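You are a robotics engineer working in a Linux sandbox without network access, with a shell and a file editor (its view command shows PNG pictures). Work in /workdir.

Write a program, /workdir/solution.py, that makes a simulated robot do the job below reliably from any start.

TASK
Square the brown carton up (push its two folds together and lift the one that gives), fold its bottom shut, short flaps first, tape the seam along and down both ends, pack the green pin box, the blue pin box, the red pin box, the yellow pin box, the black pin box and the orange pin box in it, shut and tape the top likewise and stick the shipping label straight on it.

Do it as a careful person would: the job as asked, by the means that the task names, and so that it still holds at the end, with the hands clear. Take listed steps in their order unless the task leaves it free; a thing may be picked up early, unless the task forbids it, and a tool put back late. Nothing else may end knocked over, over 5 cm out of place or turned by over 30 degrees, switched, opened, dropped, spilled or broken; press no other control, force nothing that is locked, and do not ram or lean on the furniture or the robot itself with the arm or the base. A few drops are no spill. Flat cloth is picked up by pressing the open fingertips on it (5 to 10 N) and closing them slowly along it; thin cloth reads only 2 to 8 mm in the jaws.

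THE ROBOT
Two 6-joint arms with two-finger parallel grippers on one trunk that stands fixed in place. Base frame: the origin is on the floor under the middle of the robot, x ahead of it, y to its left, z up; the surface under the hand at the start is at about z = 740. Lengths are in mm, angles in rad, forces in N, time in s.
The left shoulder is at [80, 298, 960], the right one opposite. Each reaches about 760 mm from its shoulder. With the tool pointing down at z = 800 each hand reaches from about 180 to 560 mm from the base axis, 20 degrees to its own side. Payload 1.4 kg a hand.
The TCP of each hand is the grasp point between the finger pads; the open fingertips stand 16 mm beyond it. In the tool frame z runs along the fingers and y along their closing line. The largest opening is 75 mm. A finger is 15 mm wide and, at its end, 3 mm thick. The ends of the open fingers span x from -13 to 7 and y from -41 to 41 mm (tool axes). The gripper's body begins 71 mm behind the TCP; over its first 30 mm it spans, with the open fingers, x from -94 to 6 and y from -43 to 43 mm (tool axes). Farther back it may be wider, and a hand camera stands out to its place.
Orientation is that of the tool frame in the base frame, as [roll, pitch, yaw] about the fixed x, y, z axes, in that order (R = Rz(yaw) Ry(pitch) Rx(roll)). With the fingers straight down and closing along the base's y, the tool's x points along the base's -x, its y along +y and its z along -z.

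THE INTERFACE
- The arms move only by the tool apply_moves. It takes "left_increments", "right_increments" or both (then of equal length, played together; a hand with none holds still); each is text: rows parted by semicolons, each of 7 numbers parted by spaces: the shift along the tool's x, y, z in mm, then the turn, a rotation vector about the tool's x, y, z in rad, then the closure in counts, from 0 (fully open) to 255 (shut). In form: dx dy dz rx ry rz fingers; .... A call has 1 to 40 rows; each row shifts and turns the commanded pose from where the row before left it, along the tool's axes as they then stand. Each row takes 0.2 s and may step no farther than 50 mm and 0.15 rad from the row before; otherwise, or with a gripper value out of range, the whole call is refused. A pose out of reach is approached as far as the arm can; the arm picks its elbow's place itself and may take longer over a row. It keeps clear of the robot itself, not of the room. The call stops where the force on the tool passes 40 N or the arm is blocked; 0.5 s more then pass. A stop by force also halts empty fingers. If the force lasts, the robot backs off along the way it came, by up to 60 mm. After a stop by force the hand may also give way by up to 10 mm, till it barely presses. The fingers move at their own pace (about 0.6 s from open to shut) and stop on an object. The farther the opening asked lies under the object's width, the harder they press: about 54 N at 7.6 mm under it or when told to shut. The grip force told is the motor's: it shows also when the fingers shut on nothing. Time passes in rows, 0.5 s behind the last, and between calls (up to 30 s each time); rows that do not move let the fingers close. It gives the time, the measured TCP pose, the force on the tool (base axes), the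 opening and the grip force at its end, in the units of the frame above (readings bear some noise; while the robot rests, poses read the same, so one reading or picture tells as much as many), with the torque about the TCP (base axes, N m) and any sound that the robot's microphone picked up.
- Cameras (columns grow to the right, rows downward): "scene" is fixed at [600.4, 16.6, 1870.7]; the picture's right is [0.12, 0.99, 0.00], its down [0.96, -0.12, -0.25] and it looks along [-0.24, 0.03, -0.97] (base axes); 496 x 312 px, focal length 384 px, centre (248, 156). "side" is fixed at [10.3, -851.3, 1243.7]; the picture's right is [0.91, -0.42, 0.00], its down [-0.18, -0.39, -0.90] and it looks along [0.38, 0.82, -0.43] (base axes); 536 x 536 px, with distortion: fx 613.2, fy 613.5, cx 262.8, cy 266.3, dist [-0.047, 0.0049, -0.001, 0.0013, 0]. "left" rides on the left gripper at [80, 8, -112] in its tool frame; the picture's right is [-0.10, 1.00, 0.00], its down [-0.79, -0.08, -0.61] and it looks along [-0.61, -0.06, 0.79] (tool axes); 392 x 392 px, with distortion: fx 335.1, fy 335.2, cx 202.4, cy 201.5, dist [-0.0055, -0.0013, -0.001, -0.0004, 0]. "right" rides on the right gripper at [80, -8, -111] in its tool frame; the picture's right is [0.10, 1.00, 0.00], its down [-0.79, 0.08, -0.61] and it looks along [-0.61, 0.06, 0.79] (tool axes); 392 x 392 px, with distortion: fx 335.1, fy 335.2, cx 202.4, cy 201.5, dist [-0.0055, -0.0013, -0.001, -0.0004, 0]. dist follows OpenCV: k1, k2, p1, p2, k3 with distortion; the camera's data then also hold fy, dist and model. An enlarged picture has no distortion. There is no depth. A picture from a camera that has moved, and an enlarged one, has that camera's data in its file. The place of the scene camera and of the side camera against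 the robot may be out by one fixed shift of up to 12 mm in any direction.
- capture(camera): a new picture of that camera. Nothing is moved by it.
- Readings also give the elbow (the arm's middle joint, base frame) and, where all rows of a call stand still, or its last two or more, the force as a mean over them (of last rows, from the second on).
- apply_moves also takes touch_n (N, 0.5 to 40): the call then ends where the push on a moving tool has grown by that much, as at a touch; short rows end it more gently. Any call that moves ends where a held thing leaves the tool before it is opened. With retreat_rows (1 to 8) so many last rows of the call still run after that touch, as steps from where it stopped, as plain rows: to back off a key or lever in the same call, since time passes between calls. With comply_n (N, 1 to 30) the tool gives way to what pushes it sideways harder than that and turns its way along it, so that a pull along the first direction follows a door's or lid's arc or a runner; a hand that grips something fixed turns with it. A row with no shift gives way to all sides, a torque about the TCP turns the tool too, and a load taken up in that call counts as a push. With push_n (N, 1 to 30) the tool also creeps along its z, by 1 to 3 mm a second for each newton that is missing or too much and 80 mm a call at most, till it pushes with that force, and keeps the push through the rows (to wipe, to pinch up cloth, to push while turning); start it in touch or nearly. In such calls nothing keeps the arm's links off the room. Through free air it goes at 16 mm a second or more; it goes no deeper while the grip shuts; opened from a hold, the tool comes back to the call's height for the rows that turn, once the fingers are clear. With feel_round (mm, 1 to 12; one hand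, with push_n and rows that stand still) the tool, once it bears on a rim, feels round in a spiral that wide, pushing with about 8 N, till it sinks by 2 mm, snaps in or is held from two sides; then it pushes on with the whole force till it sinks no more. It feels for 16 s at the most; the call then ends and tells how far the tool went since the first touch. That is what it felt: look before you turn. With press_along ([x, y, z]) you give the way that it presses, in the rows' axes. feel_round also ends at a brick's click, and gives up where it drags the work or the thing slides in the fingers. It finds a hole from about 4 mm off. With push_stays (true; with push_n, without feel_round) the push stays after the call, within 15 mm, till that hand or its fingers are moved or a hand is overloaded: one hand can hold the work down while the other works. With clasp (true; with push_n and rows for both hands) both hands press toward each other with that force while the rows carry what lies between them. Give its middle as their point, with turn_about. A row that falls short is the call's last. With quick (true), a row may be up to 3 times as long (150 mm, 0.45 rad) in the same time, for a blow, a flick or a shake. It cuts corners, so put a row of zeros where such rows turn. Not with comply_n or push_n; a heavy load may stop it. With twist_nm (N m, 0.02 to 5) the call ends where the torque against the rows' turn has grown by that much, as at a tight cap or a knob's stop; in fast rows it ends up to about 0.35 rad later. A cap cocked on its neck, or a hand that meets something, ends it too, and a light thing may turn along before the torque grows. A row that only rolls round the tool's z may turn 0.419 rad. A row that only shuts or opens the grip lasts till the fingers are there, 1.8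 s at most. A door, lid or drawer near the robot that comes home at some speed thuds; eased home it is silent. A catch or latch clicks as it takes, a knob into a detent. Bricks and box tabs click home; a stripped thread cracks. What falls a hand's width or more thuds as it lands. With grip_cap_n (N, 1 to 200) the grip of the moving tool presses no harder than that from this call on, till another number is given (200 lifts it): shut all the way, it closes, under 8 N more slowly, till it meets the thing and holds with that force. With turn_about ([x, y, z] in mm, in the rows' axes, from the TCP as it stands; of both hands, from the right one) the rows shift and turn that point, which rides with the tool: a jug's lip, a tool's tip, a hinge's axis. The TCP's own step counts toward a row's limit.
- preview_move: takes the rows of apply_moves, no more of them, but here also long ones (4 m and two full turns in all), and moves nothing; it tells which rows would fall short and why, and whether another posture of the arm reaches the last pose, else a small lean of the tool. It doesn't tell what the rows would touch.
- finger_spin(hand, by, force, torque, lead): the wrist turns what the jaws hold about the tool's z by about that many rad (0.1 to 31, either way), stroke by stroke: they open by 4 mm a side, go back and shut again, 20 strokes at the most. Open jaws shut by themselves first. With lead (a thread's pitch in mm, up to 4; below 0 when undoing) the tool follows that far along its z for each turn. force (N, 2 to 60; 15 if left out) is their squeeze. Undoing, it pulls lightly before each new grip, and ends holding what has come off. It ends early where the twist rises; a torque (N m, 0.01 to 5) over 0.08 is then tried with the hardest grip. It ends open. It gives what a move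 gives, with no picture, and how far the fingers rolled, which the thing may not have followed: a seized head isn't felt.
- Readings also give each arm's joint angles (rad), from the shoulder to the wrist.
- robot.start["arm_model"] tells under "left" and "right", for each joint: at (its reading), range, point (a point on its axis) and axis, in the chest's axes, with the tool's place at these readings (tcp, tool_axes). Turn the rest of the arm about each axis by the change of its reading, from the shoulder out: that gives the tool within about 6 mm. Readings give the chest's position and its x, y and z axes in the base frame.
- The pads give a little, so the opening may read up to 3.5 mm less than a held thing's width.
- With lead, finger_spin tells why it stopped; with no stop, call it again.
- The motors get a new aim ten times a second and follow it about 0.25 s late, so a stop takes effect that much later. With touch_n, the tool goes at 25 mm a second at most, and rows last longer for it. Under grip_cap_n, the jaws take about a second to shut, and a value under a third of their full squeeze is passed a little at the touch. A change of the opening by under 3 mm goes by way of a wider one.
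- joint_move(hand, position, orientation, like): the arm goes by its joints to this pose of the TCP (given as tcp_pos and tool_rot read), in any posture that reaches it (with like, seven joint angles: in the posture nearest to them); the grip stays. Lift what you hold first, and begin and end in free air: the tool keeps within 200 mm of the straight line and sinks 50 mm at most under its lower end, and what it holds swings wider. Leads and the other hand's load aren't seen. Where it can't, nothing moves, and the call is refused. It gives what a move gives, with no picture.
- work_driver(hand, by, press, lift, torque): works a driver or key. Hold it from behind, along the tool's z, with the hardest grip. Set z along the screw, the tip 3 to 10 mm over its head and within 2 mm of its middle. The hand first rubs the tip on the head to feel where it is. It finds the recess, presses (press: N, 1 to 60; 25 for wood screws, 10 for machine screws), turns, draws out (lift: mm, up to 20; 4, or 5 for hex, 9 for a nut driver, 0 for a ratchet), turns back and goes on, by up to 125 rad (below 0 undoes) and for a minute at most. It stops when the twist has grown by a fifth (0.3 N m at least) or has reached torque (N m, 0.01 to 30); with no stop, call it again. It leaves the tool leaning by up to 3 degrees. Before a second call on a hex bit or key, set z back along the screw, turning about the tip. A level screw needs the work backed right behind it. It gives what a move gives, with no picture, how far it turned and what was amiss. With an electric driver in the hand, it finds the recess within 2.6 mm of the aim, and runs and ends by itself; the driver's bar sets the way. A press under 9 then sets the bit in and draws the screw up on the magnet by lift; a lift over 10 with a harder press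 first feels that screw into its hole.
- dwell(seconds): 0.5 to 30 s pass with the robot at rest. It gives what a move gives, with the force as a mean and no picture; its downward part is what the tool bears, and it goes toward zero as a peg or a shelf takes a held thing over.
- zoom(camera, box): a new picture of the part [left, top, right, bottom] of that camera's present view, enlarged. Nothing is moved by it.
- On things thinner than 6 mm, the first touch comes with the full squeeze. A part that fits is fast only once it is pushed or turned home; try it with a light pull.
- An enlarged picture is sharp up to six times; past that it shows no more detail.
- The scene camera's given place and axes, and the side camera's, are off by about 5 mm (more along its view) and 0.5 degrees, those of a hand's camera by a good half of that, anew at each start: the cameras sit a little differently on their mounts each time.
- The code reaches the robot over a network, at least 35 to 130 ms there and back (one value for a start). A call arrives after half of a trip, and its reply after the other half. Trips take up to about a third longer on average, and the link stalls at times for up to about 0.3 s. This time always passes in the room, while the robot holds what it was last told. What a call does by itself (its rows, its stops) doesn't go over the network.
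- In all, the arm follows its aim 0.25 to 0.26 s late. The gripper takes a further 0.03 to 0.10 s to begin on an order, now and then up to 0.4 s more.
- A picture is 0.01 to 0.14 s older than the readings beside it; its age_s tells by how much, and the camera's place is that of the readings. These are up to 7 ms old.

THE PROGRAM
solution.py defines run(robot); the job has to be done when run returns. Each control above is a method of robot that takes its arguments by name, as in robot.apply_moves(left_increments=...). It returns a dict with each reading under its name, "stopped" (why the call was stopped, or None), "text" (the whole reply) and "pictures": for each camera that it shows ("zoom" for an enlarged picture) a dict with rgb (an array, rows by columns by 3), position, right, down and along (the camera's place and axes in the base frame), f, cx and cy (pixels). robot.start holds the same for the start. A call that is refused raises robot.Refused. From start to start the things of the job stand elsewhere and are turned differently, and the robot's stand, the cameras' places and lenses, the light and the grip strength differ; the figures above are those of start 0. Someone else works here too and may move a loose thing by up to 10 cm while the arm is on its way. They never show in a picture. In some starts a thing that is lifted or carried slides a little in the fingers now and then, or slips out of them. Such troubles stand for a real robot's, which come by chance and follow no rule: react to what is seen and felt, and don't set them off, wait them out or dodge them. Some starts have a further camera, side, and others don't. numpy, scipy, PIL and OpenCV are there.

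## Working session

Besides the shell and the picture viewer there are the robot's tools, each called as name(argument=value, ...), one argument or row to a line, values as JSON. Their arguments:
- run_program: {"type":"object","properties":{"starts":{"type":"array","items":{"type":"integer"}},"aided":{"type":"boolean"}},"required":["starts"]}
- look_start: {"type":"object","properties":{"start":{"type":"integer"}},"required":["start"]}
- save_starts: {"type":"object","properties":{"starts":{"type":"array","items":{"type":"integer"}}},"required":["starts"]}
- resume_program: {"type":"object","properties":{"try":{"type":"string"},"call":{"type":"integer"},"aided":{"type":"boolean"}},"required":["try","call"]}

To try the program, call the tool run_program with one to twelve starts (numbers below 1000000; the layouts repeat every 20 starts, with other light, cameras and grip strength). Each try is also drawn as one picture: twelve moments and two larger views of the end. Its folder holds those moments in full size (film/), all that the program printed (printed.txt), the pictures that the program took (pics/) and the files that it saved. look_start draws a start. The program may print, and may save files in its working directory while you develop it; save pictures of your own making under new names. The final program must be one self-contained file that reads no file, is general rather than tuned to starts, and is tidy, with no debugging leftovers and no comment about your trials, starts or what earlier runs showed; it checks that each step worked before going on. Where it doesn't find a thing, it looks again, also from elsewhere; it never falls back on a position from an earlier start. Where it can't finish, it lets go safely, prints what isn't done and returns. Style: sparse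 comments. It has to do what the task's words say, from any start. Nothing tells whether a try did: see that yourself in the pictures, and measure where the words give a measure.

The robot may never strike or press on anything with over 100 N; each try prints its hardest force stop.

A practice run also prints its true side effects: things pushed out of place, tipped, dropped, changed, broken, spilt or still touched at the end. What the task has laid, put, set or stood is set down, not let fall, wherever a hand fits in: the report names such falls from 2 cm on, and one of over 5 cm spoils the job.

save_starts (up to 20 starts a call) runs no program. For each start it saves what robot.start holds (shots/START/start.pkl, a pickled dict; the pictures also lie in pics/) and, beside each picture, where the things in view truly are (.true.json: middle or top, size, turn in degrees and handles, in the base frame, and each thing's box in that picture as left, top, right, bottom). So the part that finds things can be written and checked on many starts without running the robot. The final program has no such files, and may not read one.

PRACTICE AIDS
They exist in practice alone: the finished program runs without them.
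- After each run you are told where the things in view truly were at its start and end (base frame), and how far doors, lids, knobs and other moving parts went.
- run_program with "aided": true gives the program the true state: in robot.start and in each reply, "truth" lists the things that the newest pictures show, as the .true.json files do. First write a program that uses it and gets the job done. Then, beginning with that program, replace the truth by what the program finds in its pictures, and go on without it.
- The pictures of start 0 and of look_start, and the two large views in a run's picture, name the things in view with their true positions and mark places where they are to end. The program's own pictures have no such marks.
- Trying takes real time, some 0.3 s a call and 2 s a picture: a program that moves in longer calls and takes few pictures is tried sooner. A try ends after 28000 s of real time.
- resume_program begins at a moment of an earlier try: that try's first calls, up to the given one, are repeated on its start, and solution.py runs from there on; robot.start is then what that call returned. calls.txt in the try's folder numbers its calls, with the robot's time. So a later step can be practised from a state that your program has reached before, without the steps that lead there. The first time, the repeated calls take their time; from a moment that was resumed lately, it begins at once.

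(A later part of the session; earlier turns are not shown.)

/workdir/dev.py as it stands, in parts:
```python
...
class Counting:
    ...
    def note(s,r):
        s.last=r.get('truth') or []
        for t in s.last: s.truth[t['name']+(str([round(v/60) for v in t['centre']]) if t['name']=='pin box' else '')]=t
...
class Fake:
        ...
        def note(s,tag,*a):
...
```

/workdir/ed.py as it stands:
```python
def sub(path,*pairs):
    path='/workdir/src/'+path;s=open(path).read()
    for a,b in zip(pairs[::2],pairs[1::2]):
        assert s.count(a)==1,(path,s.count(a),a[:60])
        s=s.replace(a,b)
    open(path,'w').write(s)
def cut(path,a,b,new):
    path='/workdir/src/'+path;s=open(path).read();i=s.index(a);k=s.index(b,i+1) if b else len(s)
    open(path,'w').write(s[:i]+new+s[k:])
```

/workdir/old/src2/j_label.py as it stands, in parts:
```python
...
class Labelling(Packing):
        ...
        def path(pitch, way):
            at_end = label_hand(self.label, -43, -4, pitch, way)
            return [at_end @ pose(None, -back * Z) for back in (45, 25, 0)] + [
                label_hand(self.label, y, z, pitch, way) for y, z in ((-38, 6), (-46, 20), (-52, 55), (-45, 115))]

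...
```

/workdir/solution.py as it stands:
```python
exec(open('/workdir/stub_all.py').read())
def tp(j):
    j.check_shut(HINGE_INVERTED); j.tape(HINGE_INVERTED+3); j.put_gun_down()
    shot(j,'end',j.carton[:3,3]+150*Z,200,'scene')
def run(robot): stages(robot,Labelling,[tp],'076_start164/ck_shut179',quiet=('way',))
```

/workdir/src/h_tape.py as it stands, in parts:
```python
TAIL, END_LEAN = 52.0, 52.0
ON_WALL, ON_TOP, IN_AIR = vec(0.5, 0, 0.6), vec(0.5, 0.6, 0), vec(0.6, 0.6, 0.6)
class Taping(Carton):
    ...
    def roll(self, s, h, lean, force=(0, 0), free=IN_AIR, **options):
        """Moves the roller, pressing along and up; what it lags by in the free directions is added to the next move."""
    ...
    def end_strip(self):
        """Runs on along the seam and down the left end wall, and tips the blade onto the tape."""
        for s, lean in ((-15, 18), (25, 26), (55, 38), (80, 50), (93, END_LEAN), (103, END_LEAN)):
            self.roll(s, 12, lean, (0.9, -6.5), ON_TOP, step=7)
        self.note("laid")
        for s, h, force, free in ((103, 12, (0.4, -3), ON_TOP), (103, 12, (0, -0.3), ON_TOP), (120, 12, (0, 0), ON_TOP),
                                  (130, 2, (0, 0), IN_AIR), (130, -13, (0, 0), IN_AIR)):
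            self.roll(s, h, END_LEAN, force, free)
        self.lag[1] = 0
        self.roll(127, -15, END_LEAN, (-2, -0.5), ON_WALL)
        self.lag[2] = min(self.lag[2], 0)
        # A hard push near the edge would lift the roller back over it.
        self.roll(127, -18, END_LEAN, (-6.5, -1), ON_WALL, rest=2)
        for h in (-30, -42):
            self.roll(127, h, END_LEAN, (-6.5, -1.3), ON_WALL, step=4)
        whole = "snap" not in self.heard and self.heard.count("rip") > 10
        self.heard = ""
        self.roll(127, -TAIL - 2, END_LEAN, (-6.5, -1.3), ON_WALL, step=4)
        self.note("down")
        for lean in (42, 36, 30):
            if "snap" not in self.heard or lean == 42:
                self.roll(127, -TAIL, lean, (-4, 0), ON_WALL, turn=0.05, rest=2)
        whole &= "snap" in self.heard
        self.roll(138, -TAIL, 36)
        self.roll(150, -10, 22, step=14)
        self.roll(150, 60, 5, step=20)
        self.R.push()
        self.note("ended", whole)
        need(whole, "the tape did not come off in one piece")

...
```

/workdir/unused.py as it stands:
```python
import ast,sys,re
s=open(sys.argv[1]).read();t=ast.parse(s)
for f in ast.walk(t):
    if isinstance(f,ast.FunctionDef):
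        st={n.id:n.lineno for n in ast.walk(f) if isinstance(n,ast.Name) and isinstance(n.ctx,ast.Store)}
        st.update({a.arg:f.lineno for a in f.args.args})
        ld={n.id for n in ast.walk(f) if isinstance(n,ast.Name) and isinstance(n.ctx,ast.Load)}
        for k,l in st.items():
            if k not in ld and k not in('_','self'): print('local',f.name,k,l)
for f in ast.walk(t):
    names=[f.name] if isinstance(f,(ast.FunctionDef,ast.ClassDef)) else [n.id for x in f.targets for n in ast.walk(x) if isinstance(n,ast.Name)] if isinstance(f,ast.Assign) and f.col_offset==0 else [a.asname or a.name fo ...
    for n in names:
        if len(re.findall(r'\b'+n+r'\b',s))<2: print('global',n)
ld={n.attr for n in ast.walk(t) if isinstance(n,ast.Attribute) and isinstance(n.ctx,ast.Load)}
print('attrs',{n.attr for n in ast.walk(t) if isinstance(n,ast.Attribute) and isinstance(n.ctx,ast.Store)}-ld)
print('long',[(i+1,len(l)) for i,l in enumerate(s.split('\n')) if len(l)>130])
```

```bash
cd /workdir && cat > tmp/e.py <<'E'
import sys;sys.path.insert(0,'.')
from ed import *
sub('h_tape.py',
'(130, -13, (0, 0), IN_AIR)):','(130, -12, (0, 0), IN_AIR)):',
'self.roll(127, -15, END_LEAN, (-2, -0.5), ON_WALL)','self.roll(127, -14, END_LEAN, (-2, 0), ON_WALL)',
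'self.roll(127, -18, END_LEAN, (-6.5, -1), ON_WALL, rest=2)','self.roll(127, -17, END_LEAN, (-6.5, -0.4), ON_WALL, rest=2)')
E
python3 tmp/e.py && python3 build.py && python3 unused.py solution.py; cp -r src bak/src_1710; cp solution.py bak/built_1710.py; diff bak/built_1610.py solution.py; python3 -c "import ast;ast.parse(open('solution.py').read())"; grep -c "note(" solution.py
```

```text
2624 lines
local fit_edges score 879
attrs set()
long []
2164c2164
<                                   (130, 2, (0, 0), IN_AIR), (130, -10, (0, 0), IN_AIR)):
---
>                                   (130, 2, (0, 0), IN_AIR), (130, -12, (0, 0), IN_AIR)):
2167,2169c2167,2171
<         self.roll(127, -10, END_LEAN, (-2, 0), ON_WALL)
<         self.roll(127, -10, END_LEAN, (-6.5, 0), ON_WALL, rest=2)
<         for h in (-26, -42):
---
>         self.roll(127, -14, END_LEAN, (-2, 0), ON_WALL)
>         self.lag[2] = min(self.lag[2], 0)
>         # A hard push near the edge would lift the roller back over it.
>         self.roll(127, -17, END_LEAN, (-6.5, -0.4), ON_WALL, rest=2)
>         for h in (-30, -42):
0
```

run_program(
  starts=[180,181,182,183,184,185,186,187,188,189,190,191],
)

```text
start 180: the program ran to its end; ended at 1115 s after 672 calls; force stops 0; side effects: none; picture: runs/079_start180/film.png
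truly, at the start (base frame, mm): brown carton middle [435.0, 86.0, 742.0], turned -84.0 degrees; pin box middle [315.0, 317.0, 755.0], turned -93.0 degrees; brown carton inside top [393.0, 82.0, 823.0], turned -84.0 degrees; pin box middle [355.0, 459.0, 755.0], turned -163.0 degrees; pin box middle [396.0, 262.0, 755.0], turned -49.0 degrees; pin box middle [507.0, 438.0, 755.0], turned -114.0 degrees; pin box middle [525.0, 305.0, 755.0], turned -119.0 degrees; pin box middle [601.0, 437.0, 755.0], turned -71.0 degrees; shipping label middle [326.0, -472.0, 815.0], turned -85.0 degrees; brown carton back bottom flap middle [362.0, -81.0, 751.0], turned to 0.0 degrees (shut 90.0, open 0.0); brown carton front bottom flap middle [347.0, 78.0, 742.0], turned to 0.0 degrees (shut 90.0, open 0.0); brown carton left bottom flap middle [347.0, 108.0, 748.0], turned to 0.0 degrees (shut 90.0, open 0.0); brown carton right bottom flap middle [369.0, -111.0, 745.0], turned to -0.0 degrees (shut 90.0, open 0.0); brown carton back wall middle [451.0, -73.0, 751.0], turned to 178.0 degrees (shut 90.0, open 0.0); brown carton left wall middle [432.0, 116.0, 748.0], turned to 2.0 degrees (shut 90.0, open 0.0); brown carton right wall middle [454.0, -103.0, 745.0], turned to 2.0 degrees (shut 90.0, open 0.0)
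truly, at the end (base frame, mm): brown carton middle [450.0, -38.0, 790.0], turned -89.0 degrees; pin box middle [403.0, -105.0, 762.0], turned 92.0 degrees; brown carton inside top [368.0, -39.0, 748.0], turned -89.0 degrees; pin box middle [399.0, -20.0, 761.0], turned 91.0 degrees; pin box middle [339.0, -107.0, 762.0], turned -89.0 degrees; pin box middle [335.0, -22.0, 761.0], turned 92.0 degrees; pin box middle [399.0, -52.0, 792.0], turned 92.0 degrees; pin box middle [336.0, -50.0, 792.0], turned 92.0 degrees; shipping label middle [340.0, -40.0, 840.0], turned 0.0 degrees; label feeder middle [352.0, -469.0, 777.0], turned -85.0 degrees
truly, parts that move: brown carton back bottom flap turns from 90 (shut) to 0 (open) degrees: 0 at the start, -14.4 to 90.5 on the way, 90 at the end; brown carton front bottom flap turns from 90 (shut) to 0 (open) degrees: 0 at the start, -9.3 to 90.5 on the way, 90 at the end; brown carton left bottom flap turns from 90 (shut) to 0 (open) degrees: 0 at the start, 0 to 171.7 on the way, 89.7 at the end; brown carton right bottom flap turns from 90 (shut) to 0 (open) degrees: -0 at the start, -0 to 165.7 on the way, 89.7 at the end; brown carton back wall turns from 90 (shut) to 0 (open) degrees: 178 at the start, 45 to 178 on the way, 91.5 at the end; brown carton left wall turns from 90 (shut) to 0 (open) degrees: 2 at the start, 2 to 102.3 on the way, 88.5 at the end; brown carton right wall turns from 90 (shut) to 0 (open) degrees: 2 at the start, 2 to 135 on the way, 88.5 at the end; brown carton left top flap turns from 90 (shut) to 0 (open) degrees: 0 at the start, -1.3 to 90.5 on the way, 89.7 at the end

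start 181: the program ran to its end; ended at 1129 s after 652 calls; force stops 0; side effects: none; picture: runs/079_start181/film.png
truly, at the start (base frame, mm): brown carton middle [378.0, 80.0, 742.0], turned -90.0 degrees; pin box middle [650.0, 338.0, 755.0], turned -124.0 degrees; brown carton inside top [336.0, 80.0, 823.0], turned -90.0 degrees; pin box middle [545.0, 404.0, 755.0], turned 3.0 degrees; pin box middle [390.0, 318.0, 755.0], turned 109.0 degrees; pin box middle [310.0, 333.0, 755.0], turned -103.0 degrees; pin box middle [513.0, 264.0, 755.0], turned -161.0 degrees; pin box middle [433.0, 435.0, 755.0], turned -45.0 degrees; shipping label middle [405.0, -471.0, 815.0], turned -82.0 degrees; brown carton back bottom flap middle [289.0, -80.0, 751.0], turned to 0.0 degrees (shut 90.0, open 0.0); brown carton front bottom flap middle [289.0, 80.0, 742.0], turned to 0.0 degrees (shut 90.0, open 0.0); brown carton left bottom flap middle [293.0, 110.0, 748.0], turned to 0.0 degrees (shut 90.0, open 0.0); brown carton right bottom flap middle [293.0, -110.0, 745.0], turned to -0.0 degrees (shut 90.0, open 0.0); brown carton back wall middle [378.0, -80.0, 751.0], turned to 178.0 degrees (shut 90.0, open 0.0); brown carton left wall middle [378.0, 110.0, 748.0], turned to 2.0 degrees (shut 90.0, open 0.0); brown carton right wall middle [378.0, -111.0, 745.0], turned to 2.0 degrees (shut 90.0, open 0.0)
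truly, at the end (base frame, mm): brown carton middle [451.0, -43.0, 790.0], turned -89.0 degrees; pin box middle [402.0, -106.0, 762.0], turned 91.0 degrees; brown carton inside top [370.0, -44.0, 748.0], turned -89.0 degrees; pin box middle [340.0, -113.0, 762.0], turned -89.0 degrees; pin box middle [402.0, -24.0, 761.0], turned 92.0 degrees; pin box middle [338.0, -17.0, 762.0], turned 91.0 degrees; pin box middle [400.0, -54.0, 792.0], turned 92.0 degrees; pin box middle [337.0, -53.0, 792.0], turned -90.0 degrees; shipping label middle [333.0, -32.0, 841.0], turned 2.0 degrees; label feeder middle [431.0, -468.0, 777.0], turned -82.0 degrees; red tape gun middle [454.0, -291.0, 769.0], turned 0.0 degrees
truly, parts that move: brown carton back bottom flap turns from 90 (shut) to 0 (open) degrees: 0 at the start, -14 to 90.5 on the way, 90 at the end; brown carton front bottom flap turns from 90 (shut) to 0 (open) degrees: 0 at the start, -9.7 to 90.5 on the way, 90 at the end; brown carton left bottom flap turns from 90 (shut) to 0 (open) degrees: 0 at the start, 0 to 171.9 on the way, 89.7 at the end; brown carton right bottom flap turns from 90 (shut) to 0 (open) degrees: -0 at the start, -0 to 172 on the way, 89.7 at the end; brown carton back wall turns from 90 (shut) to 0 (open) degrees: 178 at the start, 45 to 178 on the way, 92.4 at the end; brown carton left wall turns from 90 (shut) to 0 (open) degrees: 2 at the start, 2 to 101.1 on the way, 87.6 at the end; brown carton right wall turns from 90 (shut) to 0 (open) degrees: 2 at the start, 2 to 135 on the way, 87.6 at the end; brown carton left top flap turns from 90 (shut) to 0 (open) degrees: 0 at the start, -1.3 to 91.9 on the way, 89.7 at the end

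start 182: the program ran to its end; ended at 1103 s after 652 calls; force stops 0; side effects: none; picture: runs/079_start182/film.png
truly, at the start (base frame, mm): brown carton middle [334.0, 56.0, 742.0], turned -86.0 degrees; pin box middle [253.0, 224.0, 755.0], turned -28.0 degrees; brown carton inside top [292.0, 53.0, 823.0], turned -86.0 degrees; pin box middle [357.0, 433.0, 755.0], turned -26.0 degrees; pin box middle [356.0, 272.0, 755.0], turned 175.0 degrees; pin box middle [234.0, 397.0, 755.0], turned 14.0 degrees; pin box middle [459.0, 280.0, 755.0], turned -33.0 degrees; pin box middle [470.0, 378.0, 755.0], turned 120.0 degrees; shipping label middle [402.0, -497.0, 815.0], turned -111.0 degrees; brown carton back bottom flap middle [256.0, -110.0, 751.0], turned to 0.0 degrees (shut 90.0, open 0.0); brown carton front bottom flap middle [245.0, 50.0, 742.0], turned to 0.0 degrees (shut 90.0, open 0.0); brown carton back wall middle [344.0, -104.0, 751.0], turned to 178.0 degrees (shut 90.0, open 0.0); brown carton left bottom flap middle [247.0, 80.0, 748.0], turned to 0.0 degrees (shut 90.0, open 0.0); brown carton left wall middle [332.0, 86.0, 748.0], turned to 2.0 degrees (shut 90.0, open 0.0); brown carton back top flap middle [433.0, -98.0, 751.0], turned to 0.0 degrees (shut 90.0, open 0.0); brown carton front top flap middle [422.0, 62.0, 742.0], turned to 0.0 degrees (shut 90.0, open 0.0)
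truly, at the end (base frame, mm): brown carton middle [417.0, -37.0, 790.0], turned -88.0 degrees; pin box middle [372.0, -113.0, 762.0], turned -86.0 degrees; brown carton inside top [336.0, -39.0, 748.0], turned -88.0 degrees; pin box middle [367.0, -20.0, 761.0], turned -88.0 degrees; pin box middle [309.0, -110.0, 762.0], turned 93.0 degrees; pin box middle [305.0, -22.0, 761.0], turned -87.0 degrees; pin box middle [369.0, -38.0, 790.0], turned -86.0 degrees; pin box middle [309.0, -56.0, 792.0], turned 94.0 degrees; shipping label middle [302.0, -36.0, 841.0], turned 1.0 degrees; label feeder middle [426.0, -506.0, 777.0], turned -111.0 degrees; red tape gun middle [368.0, -329.0, 769.0], turned 1.0 degrees
truly, parts that move: brown carton back bottom flap turns from 90 (shut) to 0 (open) degrees: 0 at the start, -16.8 to 90.4 on the way, 90 at the end; brown carton front bottom flap turns from 90 (shut) to 0 (open) degrees: 0 at the start, -9.3 to 90.5 on the way, 90 at the end; brown carton back wall turns from 90 (shut) to 0 (open) degrees: 178 at the start, 45 to 178 on the way, 92.4 at the end; brown carton left bottom flap turns from 90 (shut) to 0 (open) degrees: 0 at the start, 0 to 172 on the way, 89.7 at the end; brown carton left wall turns from 90 (shut) to 0 (open) degrees: 2 at the start, 2 to 135 on the way, 87.6 at the end; brown carton back top flap turns from 90 (shut) to 0 (open) degrees: 0 at the start, -1.4 to 90.3 on the way, 90 at the end; brown carton front top flap turns from 90 (shut) to 0 (open) degrees: 0 at the start, -1.1 to 90.3 on the way, 90 at the end; brown carton left top flap turns from 90 (shut) to 0 (open) degrees: 0 at the start, -1.4 to 90 on the way, 89.7 at the end

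start 183: the program ran to its end; ended at 1054 s after 635 calls; force stops 0; side effects: none; picture: runs/079_start183/film.png
truly, at the start (base frame, mm): brown carton middle [375.0, 85.0, 742.0], turned -90.0 degrees; pin box middle [326.0, 305.0, 755.0], turned 16.0 degrees; brown carton inside top [333.0, 85.0, 823.0], turned -90.0 degrees; pin box middle [276.0, 470.0, 755.0], turned 135.0 degrees; pin box middle [512.0, 443.0, 755.0], turned -129.0 degrees; pin box middle [420.0, 339.0, 755.0], turned -84.0 degrees; pin box middle [534.0, 323.0, 755.0], turned 176.0 degrees; pin box middle [473.0, 244.0, 755.0], turned 148.0 degrees; shipping label middle [375.0, -445.0, 815.0], turned -90.0 degrees; brown carton front bottom flap middle [286.0, 85.0, 742.0], turned to 0.0 degrees (shut 90.0, open 0.0); brown carton back bottom flap middle [286.0, -75.0, 751.0], turned to 0.0 degrees (shut 90.0, open 0.0); brown carton left bottom flap middle [290.0, 115.0, 748.0], turned to 0.0 degrees (shut 90.0, open 0.0); brown carton right bottom flap middle [290.0, -105.0, 745.0], turned to -0.0 degrees (shut 90.0, open 0.0); brown carton back wall middle [375.0, -75.0, 751.0], turned to 178.0 degrees (shut 90.0, open 0.0); brown carton left wall middle [375.0, 115.0, 748.0], turned to 2.0 degrees (shut 90.0, open 0.0); brown carton right wall middle [375.0, -105.0, 745.0], turned to 2.0 degrees (shut 90.0, open 0.0)
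truly, at the end (base frame, mm): brown carton middle [417.0, -39.0, 790.0], turned -88.0 degrees; pin box middle [373.0, -114.0, 762.0], turned -86.0 degrees; brown carton inside top [335.0, -42.0, 748.0], turned -88.0 degrees; pin box middle [367.0, -20.0, 761.0], turned 94.0 degrees; pin box middle [310.0, -118.0, 762.0], turned 92.0 degrees; pin box middle [305.0, -27.0, 761.0], turned 94.0 degrees; pin box middle [368.0, -40.0, 790.0], turned 94.0 degrees; pin box middle [307.0, -44.0, 790.0], turned 92.0 degrees; shipping label middle [296.0, -37.0, 840.0], turned 3.0 degrees; label feeder middle [401.0, -445.0, 777.0], turned -90.0 degrees; red tape gun middle [401.0, -289.0, 769.0], turned 3.0 degrees
truly, parts that move: brown carton front bottom flap turns from 90 (shut) to 0 (open) degrees: 0 at the start, -10 to 90.5 on the way, 90 at the end; brown carton back bottom flap turns from 90 (shut) to 0 (open) degrees: 0 at the start, -13.2 to 90.5 on the way, 90 at the end; brown carton left bottom flap turns from 90 (shut) to 0 (open) degrees: 0 at the start, 0 to 172 on the way, 89.7 at the end; brown carton right bottom flap turns from 90 (shut) to 0 (open) degrees: -0 at the start, -0 to 171.5 on the way, 89.7 at the end; brown carton back wall turns from 90 (shut) to 0 (open) degrees: 178 at the start, 45 to 178 on the way, 91.9 at the end; brown carton left wall turns from 90 (shut) to 0 (open) degrees: 2 at the start, 2 to 102.4 on the way, 88.1 at the end; brown carton right wall turns from 90 (shut) to 0 (open) degrees: 2 at the start, 2 to 135 on the way, 88.1 at the end; brown carton left top flap turns from 90 (shut) to 0 (open) degrees: 0 at the start, -1.3 to 90 on the way, 89.7 at the end

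start 184: the program ran to its end; ended at 1304 s after 761 calls; force stops 0; side effects: none; picture: runs/079_start184/film.png
truly, at the start (base frame, mm): brown carton middle [304.0, -27.0, 742.0], turned -82.0 degrees; pin box middle [208.0, 188.0, 755.0], turned 95.0 degrees; brown carton inside top [262.0, -33.0, 823.0], turned -82.0 degrees; pin box middle [288.0, 354.0, 755.0], turned 60.0 degrees; pin box middle [316.0, 188.0, 755.0], turned 138.0 degrees; pin box middle [529.0, 258.0, 755.0], turned -24.0 degrees; pin box middle [435.0, 200.0, 755.0], turned -101.0 degrees; pin box middle [562.0, 366.0, 755.0], turned -151.0 degrees; shipping label middle [413.0, -562.0, 815.0], turned -109.0 degrees; brown carton back wall middle [326.0, -185.0, 751.0], turned to 178.0 degrees (shut 90.0, open 0.0); brown carton left wall middle [300.0, 3.0, 748.0], turned to 2.0 degrees (shut 90.0, open 0.0); brown carton front top flap middle [392.0, -15.0, 742.0], turned to 0.0 degrees (shut 90.0, open 0.0); brown carton back top flap middle [414.0, -173.0, 751.0], turned to 0.0 degrees (shut 90.0, open 0.0); brown carton left top flap middle [384.0, 14.0, 748.0], turned to 0.0 degrees (shut 90.0, open 0.0); carton leaflet middle [547.0, -75.0, 885.0], turned -93.0 degrees; brown carton front bottom flap middle [216.0, -39.0, 742.0], turned to 0.0 degrees (shut 90.0, open 0.0)
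truly, at the end (base frame, mm): brown carton middle [412.0, -48.0, 790.0], turned -89.0 degrees; pin box middle [364.0, -117.0, 762.0], turned 92.0 degrees; brown carton inside top [330.0, -50.0, 748.0], turned -89.0 degrees; pin box middle [361.0, -27.0, 761.0], turned -87.0 degrees; pin box middle [302.0, -119.0, 762.0], turned 92.0 degrees; pin box middle [299.0, -33.0, 761.0], turned -86.0 degrees; pin box middle [363.0, -63.0, 792.0], turned 93.0 degrees; pin box middle [300.0, -66.0, 792.0], turned 93.0 degrees; shipping label middle [294.0, -47.0, 840.0], turned 1.0 degrees; red tape gun middle [387.0, -402.0, 769.0], turned -5.0 degrees; label feeder middle [438.0, -571.0, 777.0], turned -109.0 degrees; brown carton right wall middle [333.0, -165.0, 790.0], turned to 87.6 degrees (shut 90.0, open 0.0)
truly, parts that move: brown carton back wall turns from 90 (shut) to 0 (open) degrees: 178 at the start, 45 to 178 on the way, 92.4 at the end; brown carton left wall turns from 90 (shut) to 0 (open) degrees: 2 at the start, 2 to 135 on the way, 87.6 at the end; brown carton front top flap turns from 90 (shut) to 0 (open) degrees: 0 at the start, -4 to 90.3 on the way, 90 at the end; brown carton back top flap turns from 90 (shut) to 0 (open) degrees: 0 at the start, -2.3 to 90.3 on the way, 90 at the end; brown carton left top flap turns from 90 (shut) to 0 (open) degrees: 0 at the start, -1.4 to 91.2 on the way, 89.7 at the end; brown carton front bottom flap turns from 90 (shut) to 0 (open) degrees: 0 at the start, -6.1 to 90.5 on the way, 90 at the end; brown carton back bottom flap turns from 90 (shut) to 0 (open) degrees: 0 at the start, -22.5 to 90.4 on the way, 90 at the end; door lever turns from 0 (shut) to 40 (open) degrees: -0 at the start, -0 to -0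 on the way, -0 at the end

start 185: the program ran to its end; ended at 1105 s after 636 calls; force stops 0; side effects: none; picture: runs/079_start185/film.png
truly, at the start (base frame, mm): brown carton middle [375.0, 85.0, 742.0], turned -90.0 degrees; pin box middle [485.0, 466.0, 755.0], turned 18.0 degrees; brown carton inside top [333.0, 85.0, 823.0], turned -90.0 degrees; pin box middle [252.0, 391.0, 755.0], turned -11.0 degrees; pin box middle [270.0, 489.0, 755.0], turned 87.0 degrees; pin box middle [386.0, 443.0, 755.0], turned 118.0 degrees; pin box middle [549.0, 364.0, 755.0], turned -82.0 degrees; pin box middle [466.0, 275.0, 755.0], turned -149.0 degrees; shipping label middle [375.0, -445.0, 815.0], turned -90.0 degrees; brown carton back bottom flap middle [286.0, -75.0, 751.0], turned to 0.0 degrees (shut 90.0, open 0.0); brown carton front bottom flap middle [286.0, 85.0, 742.0], turned to 0.0 degrees (shut 90.0, open 0.0); brown carton back wall middle [375.0, -75.0, 751.0], turned to 178.0 degrees (shut 90.0, open 0.0); brown carton left bottom flap middle [290.0, 115.0, 748.0], turned to 0.0 degrees (shut 90.0, open 0.0); brown carton left wall middle [375.0, 115.0, 748.0], turned to 2.0 degrees (shut 90.0, open 0.0); brown carton back top flap middle [464.0, -75.0, 751.0], turned to 0.0 degrees (shut 90.0, open 0.0); brown carton front top flap middle [464.0, 85.0, 742.0], turned to 0.0 degrees (shut 90.0, open 0.0)
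truly, at the end (base frame, mm): brown carton middle [422.0, -42.0, 790.0], turned -88.0 degrees; pin box middle [376.0, -113.0, 762.0], turned -86.0 degrees; brown carton inside top [341.0, -45.0, 748.0], turned -88.0 degrees; pin box middle [371.0, -25.0, 761.0], turned -87.0 degrees; pin box middle [313.0, -111.0, 762.0], turned -88.0 degrees; pin box middle [308.0, -21.0, 762.0], turned 96.0 degrees; pin box middle [371.0, -57.0, 792.0], turned 93.0 degrees; pin box middle [310.0, -61.0, 792.0], turned 93.0 degrees; shipping label middle [302.0, -43.0, 840.0], turned 2.0 degrees; label feeder middle [401.0, -445.0, 777.0], turned -90.0 degrees; red tape gun middle [403.0, -293.0, 769.0], turned 2.0 degrees
truly, parts that move: brown carton back bottom flap turns from 90 (shut) to 0 (open) degrees: 0 at the start, -16.5 to 90.4 on the way, 90 at the end; brown carton front bottom flap turns from 90 (shut) to 0 (open) degrees: 0 at the start, -10.5 to 90.4 on the way, 90 at the end; brown carton back wall turns from 90 (shut) to 0 (open) degrees: 178 at the start, 45 to 178 on the way, 92.4 at the end; brown carton left bottom flap turns from 90 (shut) to 0 (open) degrees: 0 at the start, 0 to 169.9 on the way, 89.7 at the end; brown carton left wall turns from 90 (shut) to 0 (open) degrees: 2 at the start, 2 to 135 on the way, 87.6 at the end; brown carton back top flap turns from 90 (shut) to 0 (open) degrees: 0 at the start, -1.4 to 90.3 on the way, 89.9 at the end; brown carton front top flap turns from 90 (shut) to 0 (open) degrees: 0 at the start, -1.8 to 90.3 on the way, 90 at the end; brown carton left top flap turns from 90 (shut) to 0 (open) degrees: 0 at the start, -1.5 to 93 on the way, 89.7 at the end

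start 186: the program ran to its end; ended at 1255 s after 780 calls; force stops 0; side effects: none; picture: runs/079_start186/film.png
truly, at the start (base frame, mm): brown carton middle [339.0, -93.0, 742.0], turned -90.0 degrees; pin box middle [318.0, 136.0, 755.0], turned 20.0 degrees; brown carton inside top [297.0, -93.0, 823.0], turned -90.0 degrees; pin box middle [225.0, 219.0, 755.0], turned -111.0 degrees; pin box middle [310.0, 316.0, 755.0], turned -179.0 degrees; pin box middle [521.0, 259.0, 755.0], turned 89.0 degrees; pin box middle [467.0, 134.0, 755.0], turned -159.0 degrees; pin box middle [334.0, 217.0, 755.0], turned 4.0 degrees; shipping label middle [307.0, -613.0, 815.0], turned -69.0 degrees; brown carton left wall middle [340.0, -63.0, 748.0], turned to 2.0 degrees (shut 90.0, open 0.0); brown carton left bottom flap middle [255.0, -63.0, 748.0], turned to 0.0 degrees (shut 90.0, open 0.0); brown carton front bottom flap middle [251.0, -93.0, 742.0], turned to 0.0 degrees (shut 90.0, open 0.0); brown carton left top flap middle [424.0, -64.0, 748.0], turned to 0.0 degrees (shut 90.0, open 0.0); brown carton front top flap middle [428.0, -94.0, 742.0], turned to 0.0 degrees (shut 90.0, open 0.0); brown carton back wall middle [338.0, -253.0, 751.0], turned to 178.0 degrees (shut 90.0, open 0.0); brown carton back bottom flap middle [250.0, -253.0, 751.0], turned to 0.0 degrees (shut 90.0, open 0.0)
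truly, at the end (base frame, mm): brown carton middle [419.0, -47.0, 790.0], turned -90.0 degrees; pin box middle [307.0, -114.0, 762.0], turned 89.0 degrees; brown carton inside top [337.0, -46.0, 748.0], turned -90.0 degrees; pin box middle [305.0, -22.0, 762.0], turned 91.0 degrees; pin box middle [369.0, -113.0, 762.0], turned 91.0 degrees; pin box middle [368.0, -25.0, 761.0], turned 90.0 degrees; pin box middle [368.0, -60.0, 792.0], turned 90.0 degrees; pin box middle [307.0, -58.0, 792.0], turned -90.0 degrees; shipping label middle [300.0, -43.0, 840.0], turned 0.0 degrees; label feeder middle [331.0, -604.0, 777.0], turned -69.0 degrees; red tape gun middle [360.0, -439.0, 769.0], turned 2.0 degrees
truly, parts that move: brown carton left wall turns from 90 (shut) to 0 (open) degrees: 2 at the start, 2 to 99.7 on the way, 89 at the end; brown carton left bottom flap turns from 90 (shut) to 0 (open) degrees: 0 at the start, 0 to 172 on the way, 89.7 at the end; brown carton front bottom flap turns from 90 (shut) to 0 (open) degrees: 0 at the start, -1.4 to 90.6 on the way, 90 at the end; brown carton left top flap turns from 90 (shut) to 0 (open) degrees: 0 at the start, -1.5 to 90 on the way, 89.7 at the end; brown carton front top flap turns from 90 (shut) to 0 (open) degrees: 0 at the start, -7.6 to 90.3 on the way, 90 at the end; brown carton back wall turns from 90 (shut) to 0 (open) degrees: 178 at the start, 45 to 178 on the way, 91 at the end; brown carton back bottom flap turns from 90 (shut) to 0 (open) degrees: 0 at the start, -12.5 to 90.6 on the way, 90 at the end; brown carton right bottom flap turns from 90 (shut) to 0 (open) degrees: -0 at the start, -0 to 172 on the way, 89.7 at the end

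start 187: the program ran to its end; ended at 1065 s after 646 calls; force stops 0; side effects: none; picture: runs/079_start187/film.png
truly, at the start (base frame, mm): brown carton middle [379.0, -47.0, 742.0], turned -93.0 degrees; pin box middle [588.0, 220.0, 755.0], turned 94.0 degrees; brown carton inside top [337.0, -44.0, 823.0], turned -93.0 degrees; pin box middle [242.0, 195.0, 755.0], turned 92.0 degrees; pin box middle [347.0, 144.0, 755.0], turned -10.0 degrees; pin box middle [337.0, 275.0, 755.0], turned -108.0 degrees; pin box middle [484.0, 204.0, 755.0], turned -18.0 degrees; pin box middle [426.0, 346.0, 755.0], turned 122.0 degrees; shipping label middle [295.0, -572.0, 815.0], turned -77.0 degrees; brown carton left bottom flap middle [296.0, -12.0, 748.0], turned to 0.0 degrees (shut 90.0, open 0.0); brown carton front bottom flap middle [290.0, -42.0, 742.0], turned to 0.0 degrees (shut 90.0, open 0.0); brown carton left wall middle [381.0, -17.0, 748.0], turned to 2.0 degrees (shut 90.0, open 0.0); brown carton back bottom flap middle [281.0, -201.0, 751.0], turned to 0.0 degrees (shut 90.0, open 0.0); brown carton back wall middle [370.0, -206.0, 751.0], turned to 178.0 degrees (shut 90.0, open 0.0); brown carton right bottom flap middle [283.0, -232.0, 745.0], turned to -0.0 degrees (shut 90.0, open 0.0); brown carton left top flap middle [466.0, -22.0, 748.0], turned to 0.0 degrees (shut 90.0, open 0.0)
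truly, at the end (base frame, mm): brown carton middle [413.0, -38.0, 790.0], turned -87.0 degrees; pin box middle [368.0, -115.0, 762.0], turned 95.0 degrees; brown carton inside top [331.0, -43.0, 748.0], turned -87.0 degrees; pin box middle [306.0, -111.0, 762.0], turned 93.0 degrees; pin box middle [361.0, -22.0, 761.0], turned -87.0 degrees; pin box middle [300.0, -20.0, 762.0], turned 93.0 degrees; pin box middle [362.0, -41.0, 790.0], turned -85.0 degrees; pin box middle [304.0, -61.0, 792.0], turned 95.0 degrees; shipping label middle [297.0, -46.0, 840.0], turned 4.0 degrees; label feeder middle [320.0, -566.0, 777.0], turned -77.0 degrees; red tape gun middle [434.0, -396.0, 769.0], turned 7.0 degrees
truly, parts that move: brown carton left bottom flap turns from 90 (shut) to 0 (open) degrees: 0 at the start, 0 to 171.7 on the way, 89.7 at the end; brown carton front bottom flap turns from 90 (shut) to 0 (open) degrees: 0 at the start, -9 to 90.5 on the way, 90 at the end; brown carton left wall turns from 90 (shut) to 0 (open) degrees: 2 at the start, 2 to 99.5 on the way, 88 at the end; brown carton back bottom flap turns from 90 (shut) to 0 (open) degrees: 0 at the start, -16.7 to 90.4 on the way, 90 at the end; brown carton back wall turns from 90 (shut) to 0 (open) degrees: 178 at the start, 45 to 178 on the way, 92 at the end; brown carton right bottom flap turns from 90 (shut) to 0 (open) degrees: -0 at the start, -0 to 170.7 on the way, 89.7 at the end; brown carton left top flap turns from 90 (shut) to 0 (open) degrees: 0 at the start, -1.4 to 90 on the way, 89.7 at the end; brown carton right wall turns from 90 (shut) to 0 (open) degrees: 2 at the start, 2 to 135 on the way, 88 at the end

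start 188: the program ran to its end; ended at 1060 s after 628 calls; force stops 0; side effects: none; picture: runs/079_start188/film.png
truly, at the start (base frame, mm): brown carton middle [432.0, 64.0, 742.0], turned -84.0 degrees; pin box middle [439.0, 248.0, 755.0], turned -112.0 degrees; brown carton inside top [390.0, 60.0, 823.0], turned -84.0 degrees; pin box middle [300.0, 286.0, 755.0], turned 104.0 degrees; pin box middle [569.0, 325.0, 755.0], turned -63.0 degrees; pin box middle [329.0, 424.0, 755.0], turned 13.0 degrees; pin box middle [523.0, 459.0, 755.0], turned 85.0 degrees; pin box middle [602.0, 427.0, 755.0], turned -174.0 degrees; shipping label middle [448.0, -456.0, 815.0], turned -126.0 degrees; brown carton front bottom flap middle [343.0, 55.0, 742.0], turned to 0.0 degrees (shut 90.0, open 0.0); brown carton left bottom flap middle [344.0, 85.0, 748.0], turned to 0.0 degrees (shut 90.0, open 0.0); brown carton back bottom flap middle [359.0, -104.0, 751.0], turned to 0.0 degrees (shut 90.0, open 0.0); brown carton left wall middle [429.0, 94.0, 748.0], turned to 2.0 degrees (shut 90.0, open 0.0); brown carton back wall middle [448.0, -95.0, 751.0], turned to 178.0 degrees (shut 90.0, open 0.0); brown carton left top flap middle [513.0, 102.0, 748.0], turned to 0.0 degrees (shut 90.0, open 0.0); brown carton front top flap middle [520.0, 73.0, 742.0], turned to 0.0 degrees (shut 90.0, open 0.0)
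truly, at the end (base frame, mm): brown carton middle [454.0, -43.0, 790.0], turned -88.0 degrees; pin box middle [406.0, -119.0, 762.0], turned -86.0 degrees; brown carton inside top [372.0, -45.0, 748.0], turned -88.0 degrees; pin box middle [404.0, -20.0, 762.0], turned 93.0 degrees; pin box middle [345.0, -111.0, 762.0], turned -88.0 degrees; pin box middle [340.0, -30.0, 761.0], turned -86.0 degrees; pin box middle [403.0, -45.0, 790.0], turned -86.0 degrees; pin box middle [343.0, -60.0, 792.0], turned 93.0 degrees; shipping label middle [342.0, -44.0, 841.0], turned 1.0 degrees; label feeder middle [469.0, -471.0, 777.0], turned -126.0 degrees; red tape gun middle [427.0, -296.0, 769.0], turned 3.0 degrees
truly, parts that move: brown carton front bottom flap turns from 90 (shut) to 0 (open) degrees: 0 at the start, -8.9 to 90.5 on the way, 90 at the end; brown carton left bottom flap turns from 90 (shut) to 0 (open) degrees: 0 at the start, 0 to 172 on the way, 89.7 at the end; brown carton back bottom flap turns from 90 (shut) to 0 (open) degrees: 0 at the start, -13 to 90.4 on the way, 90 at the end; brown carton left wall turns from 90 (shut) to 0 (open) degrees: 2 at the start, 2 to 135 on the way, 87.6 at the end; brown carton back wall turns from 90 (shut) to 0 (open) degrees: 178 at the start, 45 to 178 on the way, 92.4 at the end; brown carton left top flap turns from 90 (shut) to 0 (open) degrees: 0 at the start, -1.6 to 90 on the way, 89.7 at the end; brown carton front top flap turns from 90 (shut) to 0 (open) degrees: 0 at the start, -2.6 to 90.3 on the way, 90 at the end; brown carton back top flap turns from 90 (shut) to 0 (open) degrees: 0 at the start, -1.4 to 90.3 on the way, 90 at the end

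start 189: the program ran to its end; ended at 1384 s after 821 calls; force stops 0; side effects: none; picture: runs/079_start189/film.png
truly, at the start (base frame, mm): brown carton middle [302.0, 130.0, 742.0], turned -90.0 degrees; pin box middle [315.0, 465.0, 755.0], turned -4.0 degrees; brown carton inside top [260.0, 130.0, 823.0], turned -90.0 degrees; pin box middle [385.0, 287.0, 755.0], turned 0.0 degrees; pin box middle [436.0, 457.0, 755.0], turned 110.0 degrees; pin box middle [298.0, 385.0, 755.0], turned 14.0 degrees; pin box middle [250.0, 300.0, 755.0], turned -20.0 degrees; pin box middle [521.0, 387.0, 755.0], turned -75.0 degrees; shipping label middle [246.0, -429.0, 815.0], turned -80.0 degrees; brown carton back wall middle [301.0, -30.0, 751.0], turned to 178.0 degrees (shut 90.0, open 0.0); brown carton back bottom flap middle [212.0, -29.0, 751.0], turned to 0.0 degrees (shut 90.0, open 0.0); brown carton back top flap middle [390.0, -30.0, 751.0], turned to 0.0 degrees (shut 90.0, open 0.0); brown carton front bottom flap middle [213.0, 131.0, 742.0], turned to 0.0 degrees (shut 90.0, open 0.0); brown carton left wall middle [302.0, 160.0, 748.0], turned to 2.0 degrees (shut 90.0, open 0.0); brown carton left bottom flap middle [217.0, 161.0, 748.0], turned to 0.0 degrees (shut 90.0, open 0.0); brown carton front top flap middle [391.0, 130.0, 742.0], turned to 0.0 degrees (shut 90.0, open 0.0)
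truly, at the end (base frame, mm): brown carton middle [414.0, -45.0, 790.0], turned -90.0 degrees; pin box middle [363.0, -114.0, 762.0], turned -89.0 degrees; brown carton inside top [332.0, -44.0, 748.0], turned -90.0 degrees; pin box middle [301.0, -112.0, 762.0], turned -91.0 degrees; pin box middle [299.0, -25.0, 761.0], turned 92.0 degrees; pin box middle [361.0, -26.0, 761.0], turned -90.0 degrees; pin box middle [360.0, -52.0, 792.0], turned -89.0 degrees; pin box middle [299.0, -58.0, 792.0], turned 91.0 degrees; shipping label middle [292.0, -44.0, 841.0], turned 0.0 degrees; label feeder middle [271.0, -425.0, 777.0], turned -80.0 degrees; red tape gun middle [370.0, -238.0, 769.0], turned -4.0 degrees
truly, parts that move: brown carton back wall turns from 90 (shut) to 0 (open) degrees: 178 at the start, 45 to 178 on the way, 92.4 at the end; brown carton back bottom flap turns from 90 (shut) to 0 (open) degrees: 0 at the start, -18.8 to 90.4 on the way, 90 at the end; brown carton back top flap turns from 90 (shut) to 0 (open) degrees: 0 at the start, -2 to 90.3 on the way, 90 at the end; brown carton front bottom flap turns from 90 (shut) to 0 (open) degrees: 0 at the start, -8.8 to 90.4 on the way, 90 at the end; brown carton left wall turns from 90 (shut) to 0 (open) degrees: 2 at the start, 2 to 135 on the way, 87.6 at the end; brown carton left bottom flap turns from 90 (shut) to 0 (open) degrees: 0 at the start, 0 to 171.1 on the way, 89.7 at the end; brown carton front top flap turns from 90 (shut) to 0 (open) degrees: 0 at the start, -5.5 to 90.3 on the way, 90 at the end; brown carton left top flap turns from 90 (shut) to 0 (open) degrees: 0 at the start, -1.2 to 93.5 on the way, 89.7 at the end

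start 190: the program ran to its end; ended at 1105 s after 677 calls; force stops 0; side effects: none; picture: runs/079_start190/film.png
truly, at the start (base frame, mm): pin box middle [309.0, 196.0, 755.0], turned -140.0 degrees; brown carton inside top [215.0, -90.0, 823.0], turned -91.0 degrees; pin box middle [227.0, 318.0, 755.0], turned -71.0 degrees; pin box middle [266.0, 92.0, 755.0], turned 180.0 degrees; pin box middle [320.0, 297.0, 755.0], turned -46.0 degrees; pin box middle [427.0, 37.0, 755.0], turned 91.0 degrees; pin box middle [519.0, 273.0, 755.0], turned 84.0 degrees; shipping label middle [354.0, -628.0, 815.0], turned -90.0 degrees; brown carton left top flap middle [342.0, -62.0, 748.0], turned to 0.0 degrees (shut 90.0, open 0.0); brown carton front top flap middle [346.0, -92.0, 742.0], turned to 0.0 degrees (shut 90.0, open 0.0); brown carton left wall middle [257.0, -60.0, 748.0], turned to 2.0 degrees (shut 90.0, open 0.0); brown carton back top flap middle [343.0, -252.0, 751.0], turned to 0.0 degrees (shut 90.0, open 0.0); brown carton back wall middle [254.0, -250.0, 751.0], turned to 178.0 degrees (shut 90.0, open 0.0); brown carton left bottom flap middle [172.0, -59.0, 748.0], turned to 0.0 degrees (shut 90.0, open 0.0); carton leaflet middle [561.0, -98.0, 885.0], turned -91.0 degrees; brown carton right top flap middle [339.0, -282.0, 745.0], turned to -0.0 degrees (shut 90.0, open 0.0)
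truly, at the end (base frame, mm): pin box middle [369.0, -111.0, 762.0], turned 92.0 degrees; brown carton inside top [337.0, -36.0, 748.0], turned -91.0 degrees; pin box middle [369.0, -20.0, 761.0], turned -90.0 degrees; pin box middle [306.0, -103.0, 762.0], turned -90.0 degrees; pin box middle [306.0, -18.0, 761.0], turned -88.0 degrees; pin box middle [368.0, -37.0, 790.0], turned -88.0 degrees; pin box middle [310.0, -50.0, 792.0], turned 91.0 degrees; shipping label middle [304.0, -36.0, 840.0], turned -2.0 degrees; label feeder middle [380.0, -627.0, 777.0], turned -90.0 degrees; red tape gun middle [395.0, -449.0, 769.0], turned -13.0 degrees
truly, parts that move: brown carton left top flap turns from 90 (shut) to 0 (open) degrees: 0 at the start, -1.5 to 90.6 on the way, 89.7 at the end; brown carton front top flap turns from 90 (shut) to 0 (open) degrees: 0 at the start, -1.8 to 90.3 on the way, 90 at the end; brown carton left wall turns from 90 (shut) to 0 (open) degrees: 2 at the start, 2 to 100.6 on the way, 87.6 at the end; brown carton back top flap turns from 90 (shut) to 0 (open) degrees: 0 at the start, -1.4 to 90.3 on the way, 89.9 at the end; brown carton back wall turns from 90 (shut) to 0 (open) degrees: 178 at the start, 45 to 178 on the way, 92.4 at the end; brown carton left bottom flap turns from 90 (shut) to 0 (open) degrees: 0 at the start, 0 to 172 on the way, 89.7 at the end; brown carton right top flap turns from 90 (shut) to 0 (open) degrees: -0 at the start, -1.4 to 90.2 on the way, 89.7 at the end; brown carton right bottom flap turns from 90 (shut) to 0 (open) degrees: -0 at the start, -0 to 170.7 on the way, 89.7 at the end

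start 191: the program ran to its end; ended at 1052 s after 625 calls; force stops 0; side effects: none; picture: runs/079_start191/film.png
truly, at the start (base frame, mm): brown carton middle [397.0, 26.0, 742.0], turned -92.0 degrees; pin box middle [357.0, 262.0, 755.0], turned 107.0 degrees; brown carton inside top [355.0, 27.0, 823.0], turned -92.0 degrees; pin box middle [338.0, 364.0, 755.0], turned 147.0 degrees; pin box middle [463.0, 238.0, 755.0], turned -167.0 degrees; pin box middle [574.0, 253.0, 755.0], turned -2.0 degrees; pin box middle [450.0, 342.0, 755.0], turned 161.0 degrees; pin box middle [510.0, 435.0, 755.0], turned 169.0 degrees; shipping label middle [418.0, -536.0, 815.0], turned -102.0 degrees; brown carton back bottom flap middle [304.0, -131.0, 751.0], turned to 0.0 degrees (shut 90.0, open 0.0); brown carton front bottom flap middle [308.0, 28.0, 742.0], turned to 0.0 degrees (shut 90.0, open 0.0); brown carton left bottom flap middle [313.0, 58.0, 748.0], turned to 0.0 degrees (shut 90.0, open 0.0); brown carton back wall middle [393.0, -134.0, 751.0], turned to 178.0 degrees (shut 90.0, open 0.0); brown carton left wall middle [398.0, 56.0, 748.0], turned to 2.0 degrees (shut 90.0, open 0.0); brown carton back top flap middle [481.0, -136.0, 751.0], turned to 0.0 degrees (shut 90.0, open 0.0); brown carton front top flap middle [486.0, 24.0, 742.0], turned to 0.0 degrees (shut 90.0, open 0.0)
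truly, at the end (base frame, mm): brown carton middle [449.0, -40.0, 790.0], turned -88.0 degrees; pin box middle [403.0, -107.0, 762.0], turned 92.0 degrees; brown carton inside top [367.0, -42.0, 748.0], turned -88.0 degrees; pin box middle [395.0, -20.0, 761.0], turned 89.0 degrees; pin box middle [340.0, -115.0, 762.0], turned 91.0 degrees; pin box middle [334.0, -21.0, 761.0], turned -88.0 degrees; pin box middle [402.0, -53.0, 792.0], turned 94.0 degrees; pin box middle [336.0, -41.0, 790.0], turned 91.0 degrees; shipping label middle [329.0, -35.0, 840.0], turned 2.0 degrees; label feeder middle [443.0, -541.0, 777.0], turned -102.0 degrees
truly, parts that move: brown carton back bottom flap turns from 90 (shut) to 0 (open) degrees: 0 at the start, -16.5 to 90.5 on the way, 90 at the end; brown carton front bottom flap turns from 90 (shut) to 0 (open) degrees: 0 at the start, -10.1 to 90.5 on the way, 90 at the end; brown carton left bottom flap turns from 90 (shut) to 0 (open) degrees: 0 at the start, 0 to 171.1 on the way, 89.7 at the end; brown carton back wall turns from 90 (shut) to 0 (open) degrees: 178 at the start, 45 to 178 on the way, 89.6 at the end; brown carton left wall turns from 90 (shut) to 0 (open) degrees: 2 at the start, 2 to 135 on the way, 90.4 at the end; brown carton back top flap turns from 90 (shut) to 0 (open) degrees: 0 at the start, -1.4 to 90.3 on the way, 90 at the end; brown carton front top flap turns from 90 (shut) to 0 (open) degrees: 0 at the start, -4 to 90.3 on the way, 90 at the end; brown carton left top flap turns from 90 (shut) to 0 (open) degrees: 0 at the start, -1.5 to 90 on the way, 89.7 at the end
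```

```bash
cd /workdir; for d in runs/079_*; do echo "$d: $(wc -l < $d/calls.txt) calls, jm $(grep -c joint_move $d/calls.txt): $(cat $d/printed.txt | head -3)"; done
```

```text
runs/079_start180: 672 calls, jm 4: 
runs/079_start181: 652 calls, jm 4: 
runs/079_start182: 652 calls, jm 4: 
runs/079_start183: 635 calls, jm 2: 
runs/079_start184: 761 calls, jm 5: 
runs/079_start185: 636 calls, jm 4: 
runs/079_start186: 780 calls, jm 10: 
runs/079_start187: 646 calls, jm 2: 
runs/079_start188: 628 calls, jm 2: 
runs/079_start189: 821 calls, jm 7: 
runs/079_start190: 677 calls, jm 2: 
runs/079_start191: 625 calls, jm 2: 
```

```bash
cd /workdir && ls runs/079_start180/film; cat tmp/zs.py; ls runs/079_start180/pics | grep zoom | grep png | tr '\n' ' '; python3 - <<'E'
from PIL import Image
im=Image.open('runs/079_start180/film.png');print(im.size)
import glob
for f in sorted(glob.glob('runs/079_start180/film/*'))[-3:]:
    if f.endswith('png') or f.endswith('jpg'): print(f,Image.open(f).size)
E
ls -t tmp/*.py | head -12
```

```text
00_0s.png
01_42s.png
02_85s.png
03_123s.png
04_181s.png
05_255s.png
06_358s.png
07_500s.png
08_698s.png
09_819s.png
10_957s.png
11_1115s.png
import glob,sys,re
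from PIL import Image,ImageDraw
d='runs/'+sys.argv[1];t0,t1=map(float,sys.argv[2:4]);cols=int(sys.argv[4]) if len(sys.argv)>4 else 5;W=int(sys.argv[5]) if len(sys.argv)>5 else 320
calls=[l.split() for l in open(d+'/calls.txt')]
z=[(int(c[0]),float(c[1])) for c in calls if c[3]=='zoom']
fs=sorted(glob.glob(d+'/pics/*_zoom.png'),key=lambda f:int(f.split('/')[-1].split('_')[0]))
print(len(z),len(fs))
sel=[(c,f) for c,f in zip(z[::-1],fs[::-1]) if t0<=c[1]<=t1][::-1]
H=W*312//496
M=Image.new('RGB',(W*cols,H*((len(sel)+cols-1)//cols)))
for i,(c,f) in enumerate(sel):
    im=Image.open(f).convert('RGB');im.thumbnail((W,H));D=ImageDraw.Draw(im);D.rectangle((0,0,130,11),fill='black');D.text((2,0),f'#{c[0]} {c[1]:.0f}s {f.split("/")[-1][:-9]}');M.paste(im,(i%cols*W,i//cols*H))
M.save('tmp/m.png');print(len(sel),[ (c[0],c[1]) for c in calls if c[3]=='joint_move' and t0<=float(c[1])<=t1])
005_zoom.png 006_zoom.png 007_zoom.png 008_zoom.png 011_zoom.png 012_zoom.png 015_zoom.png 016_zoom.png 018_zoom.png 019_zoom.png 022_zoom.png 023_zoom.png 025_zoom.png 026_zoom.png 029_zoom.png 030_zoom.png 031_zoom.png 033_zoom.png 034_zoom.png 037_zoom.png 038_zoom.png 041_zoom.png 047_zoom.png 065_zoom.png 068_zoom.png 071_zoom.png 083_zoom.png 124_zoom.png 143_zoom.png 156_zoom.png 172_zoom.png 173_zoom.png 188_zoom.png 212_zoom.png 213_zoom.png 216_zoom.png 220_zoom.png 222_zoom.png 225_zoom.png 229_zoom.png 298_zoom.png 310_zoom.png 326_zoom.png 344_zoom.png 345_zoom.png 359_zoom.png 360_zoom.png 361_zoom.png 364_zoom.png 381_zoom.png 382_zoom.png 386_zoom.png 403_zoom.png 404_zoom.png 409_zoom.png 426_zoom.png 427_zoom.png 431_zoom.png 448_zoom.png 449_zoom.png 452_zoom.png 468_zoom.png 473_zoom.png 487_zoom.png 488_zoom.png 493_zoom.png 509_zoom.png 521_zoom.png 553_zoom.png 554_zoom.png 556_zoom.png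 561_zoom.png 563_zoom.png 566_zoom.png 572_zoom.png 639_zoom.png 653_zoom.png 655_zoom.png 656_zoom.png 669_zoom.png 694_zoom.png 695_zoom.png 696_zoom.png 699_zoom.png 703_zoom.png 705_zoom.png 707_zoom.png 713_zoom.png 726_zoom.png (1280, 1000)
runs/079_start180/film/09_819s.png (640, 400)
runs/079_start180/film/10_957s.png (640, 400)
runs/079_start180/film/11_1115s.png (640, 400)
tmp/e.py
tmp/q.py
tmp/built.py
tmp/sc.py
tmp/bl.py
tmp/zs.py
tmp/last.py
tmp/built_old.py
tmp/near2.py
tmp/nf.py
tmp/near.py
tmp/h.py
```

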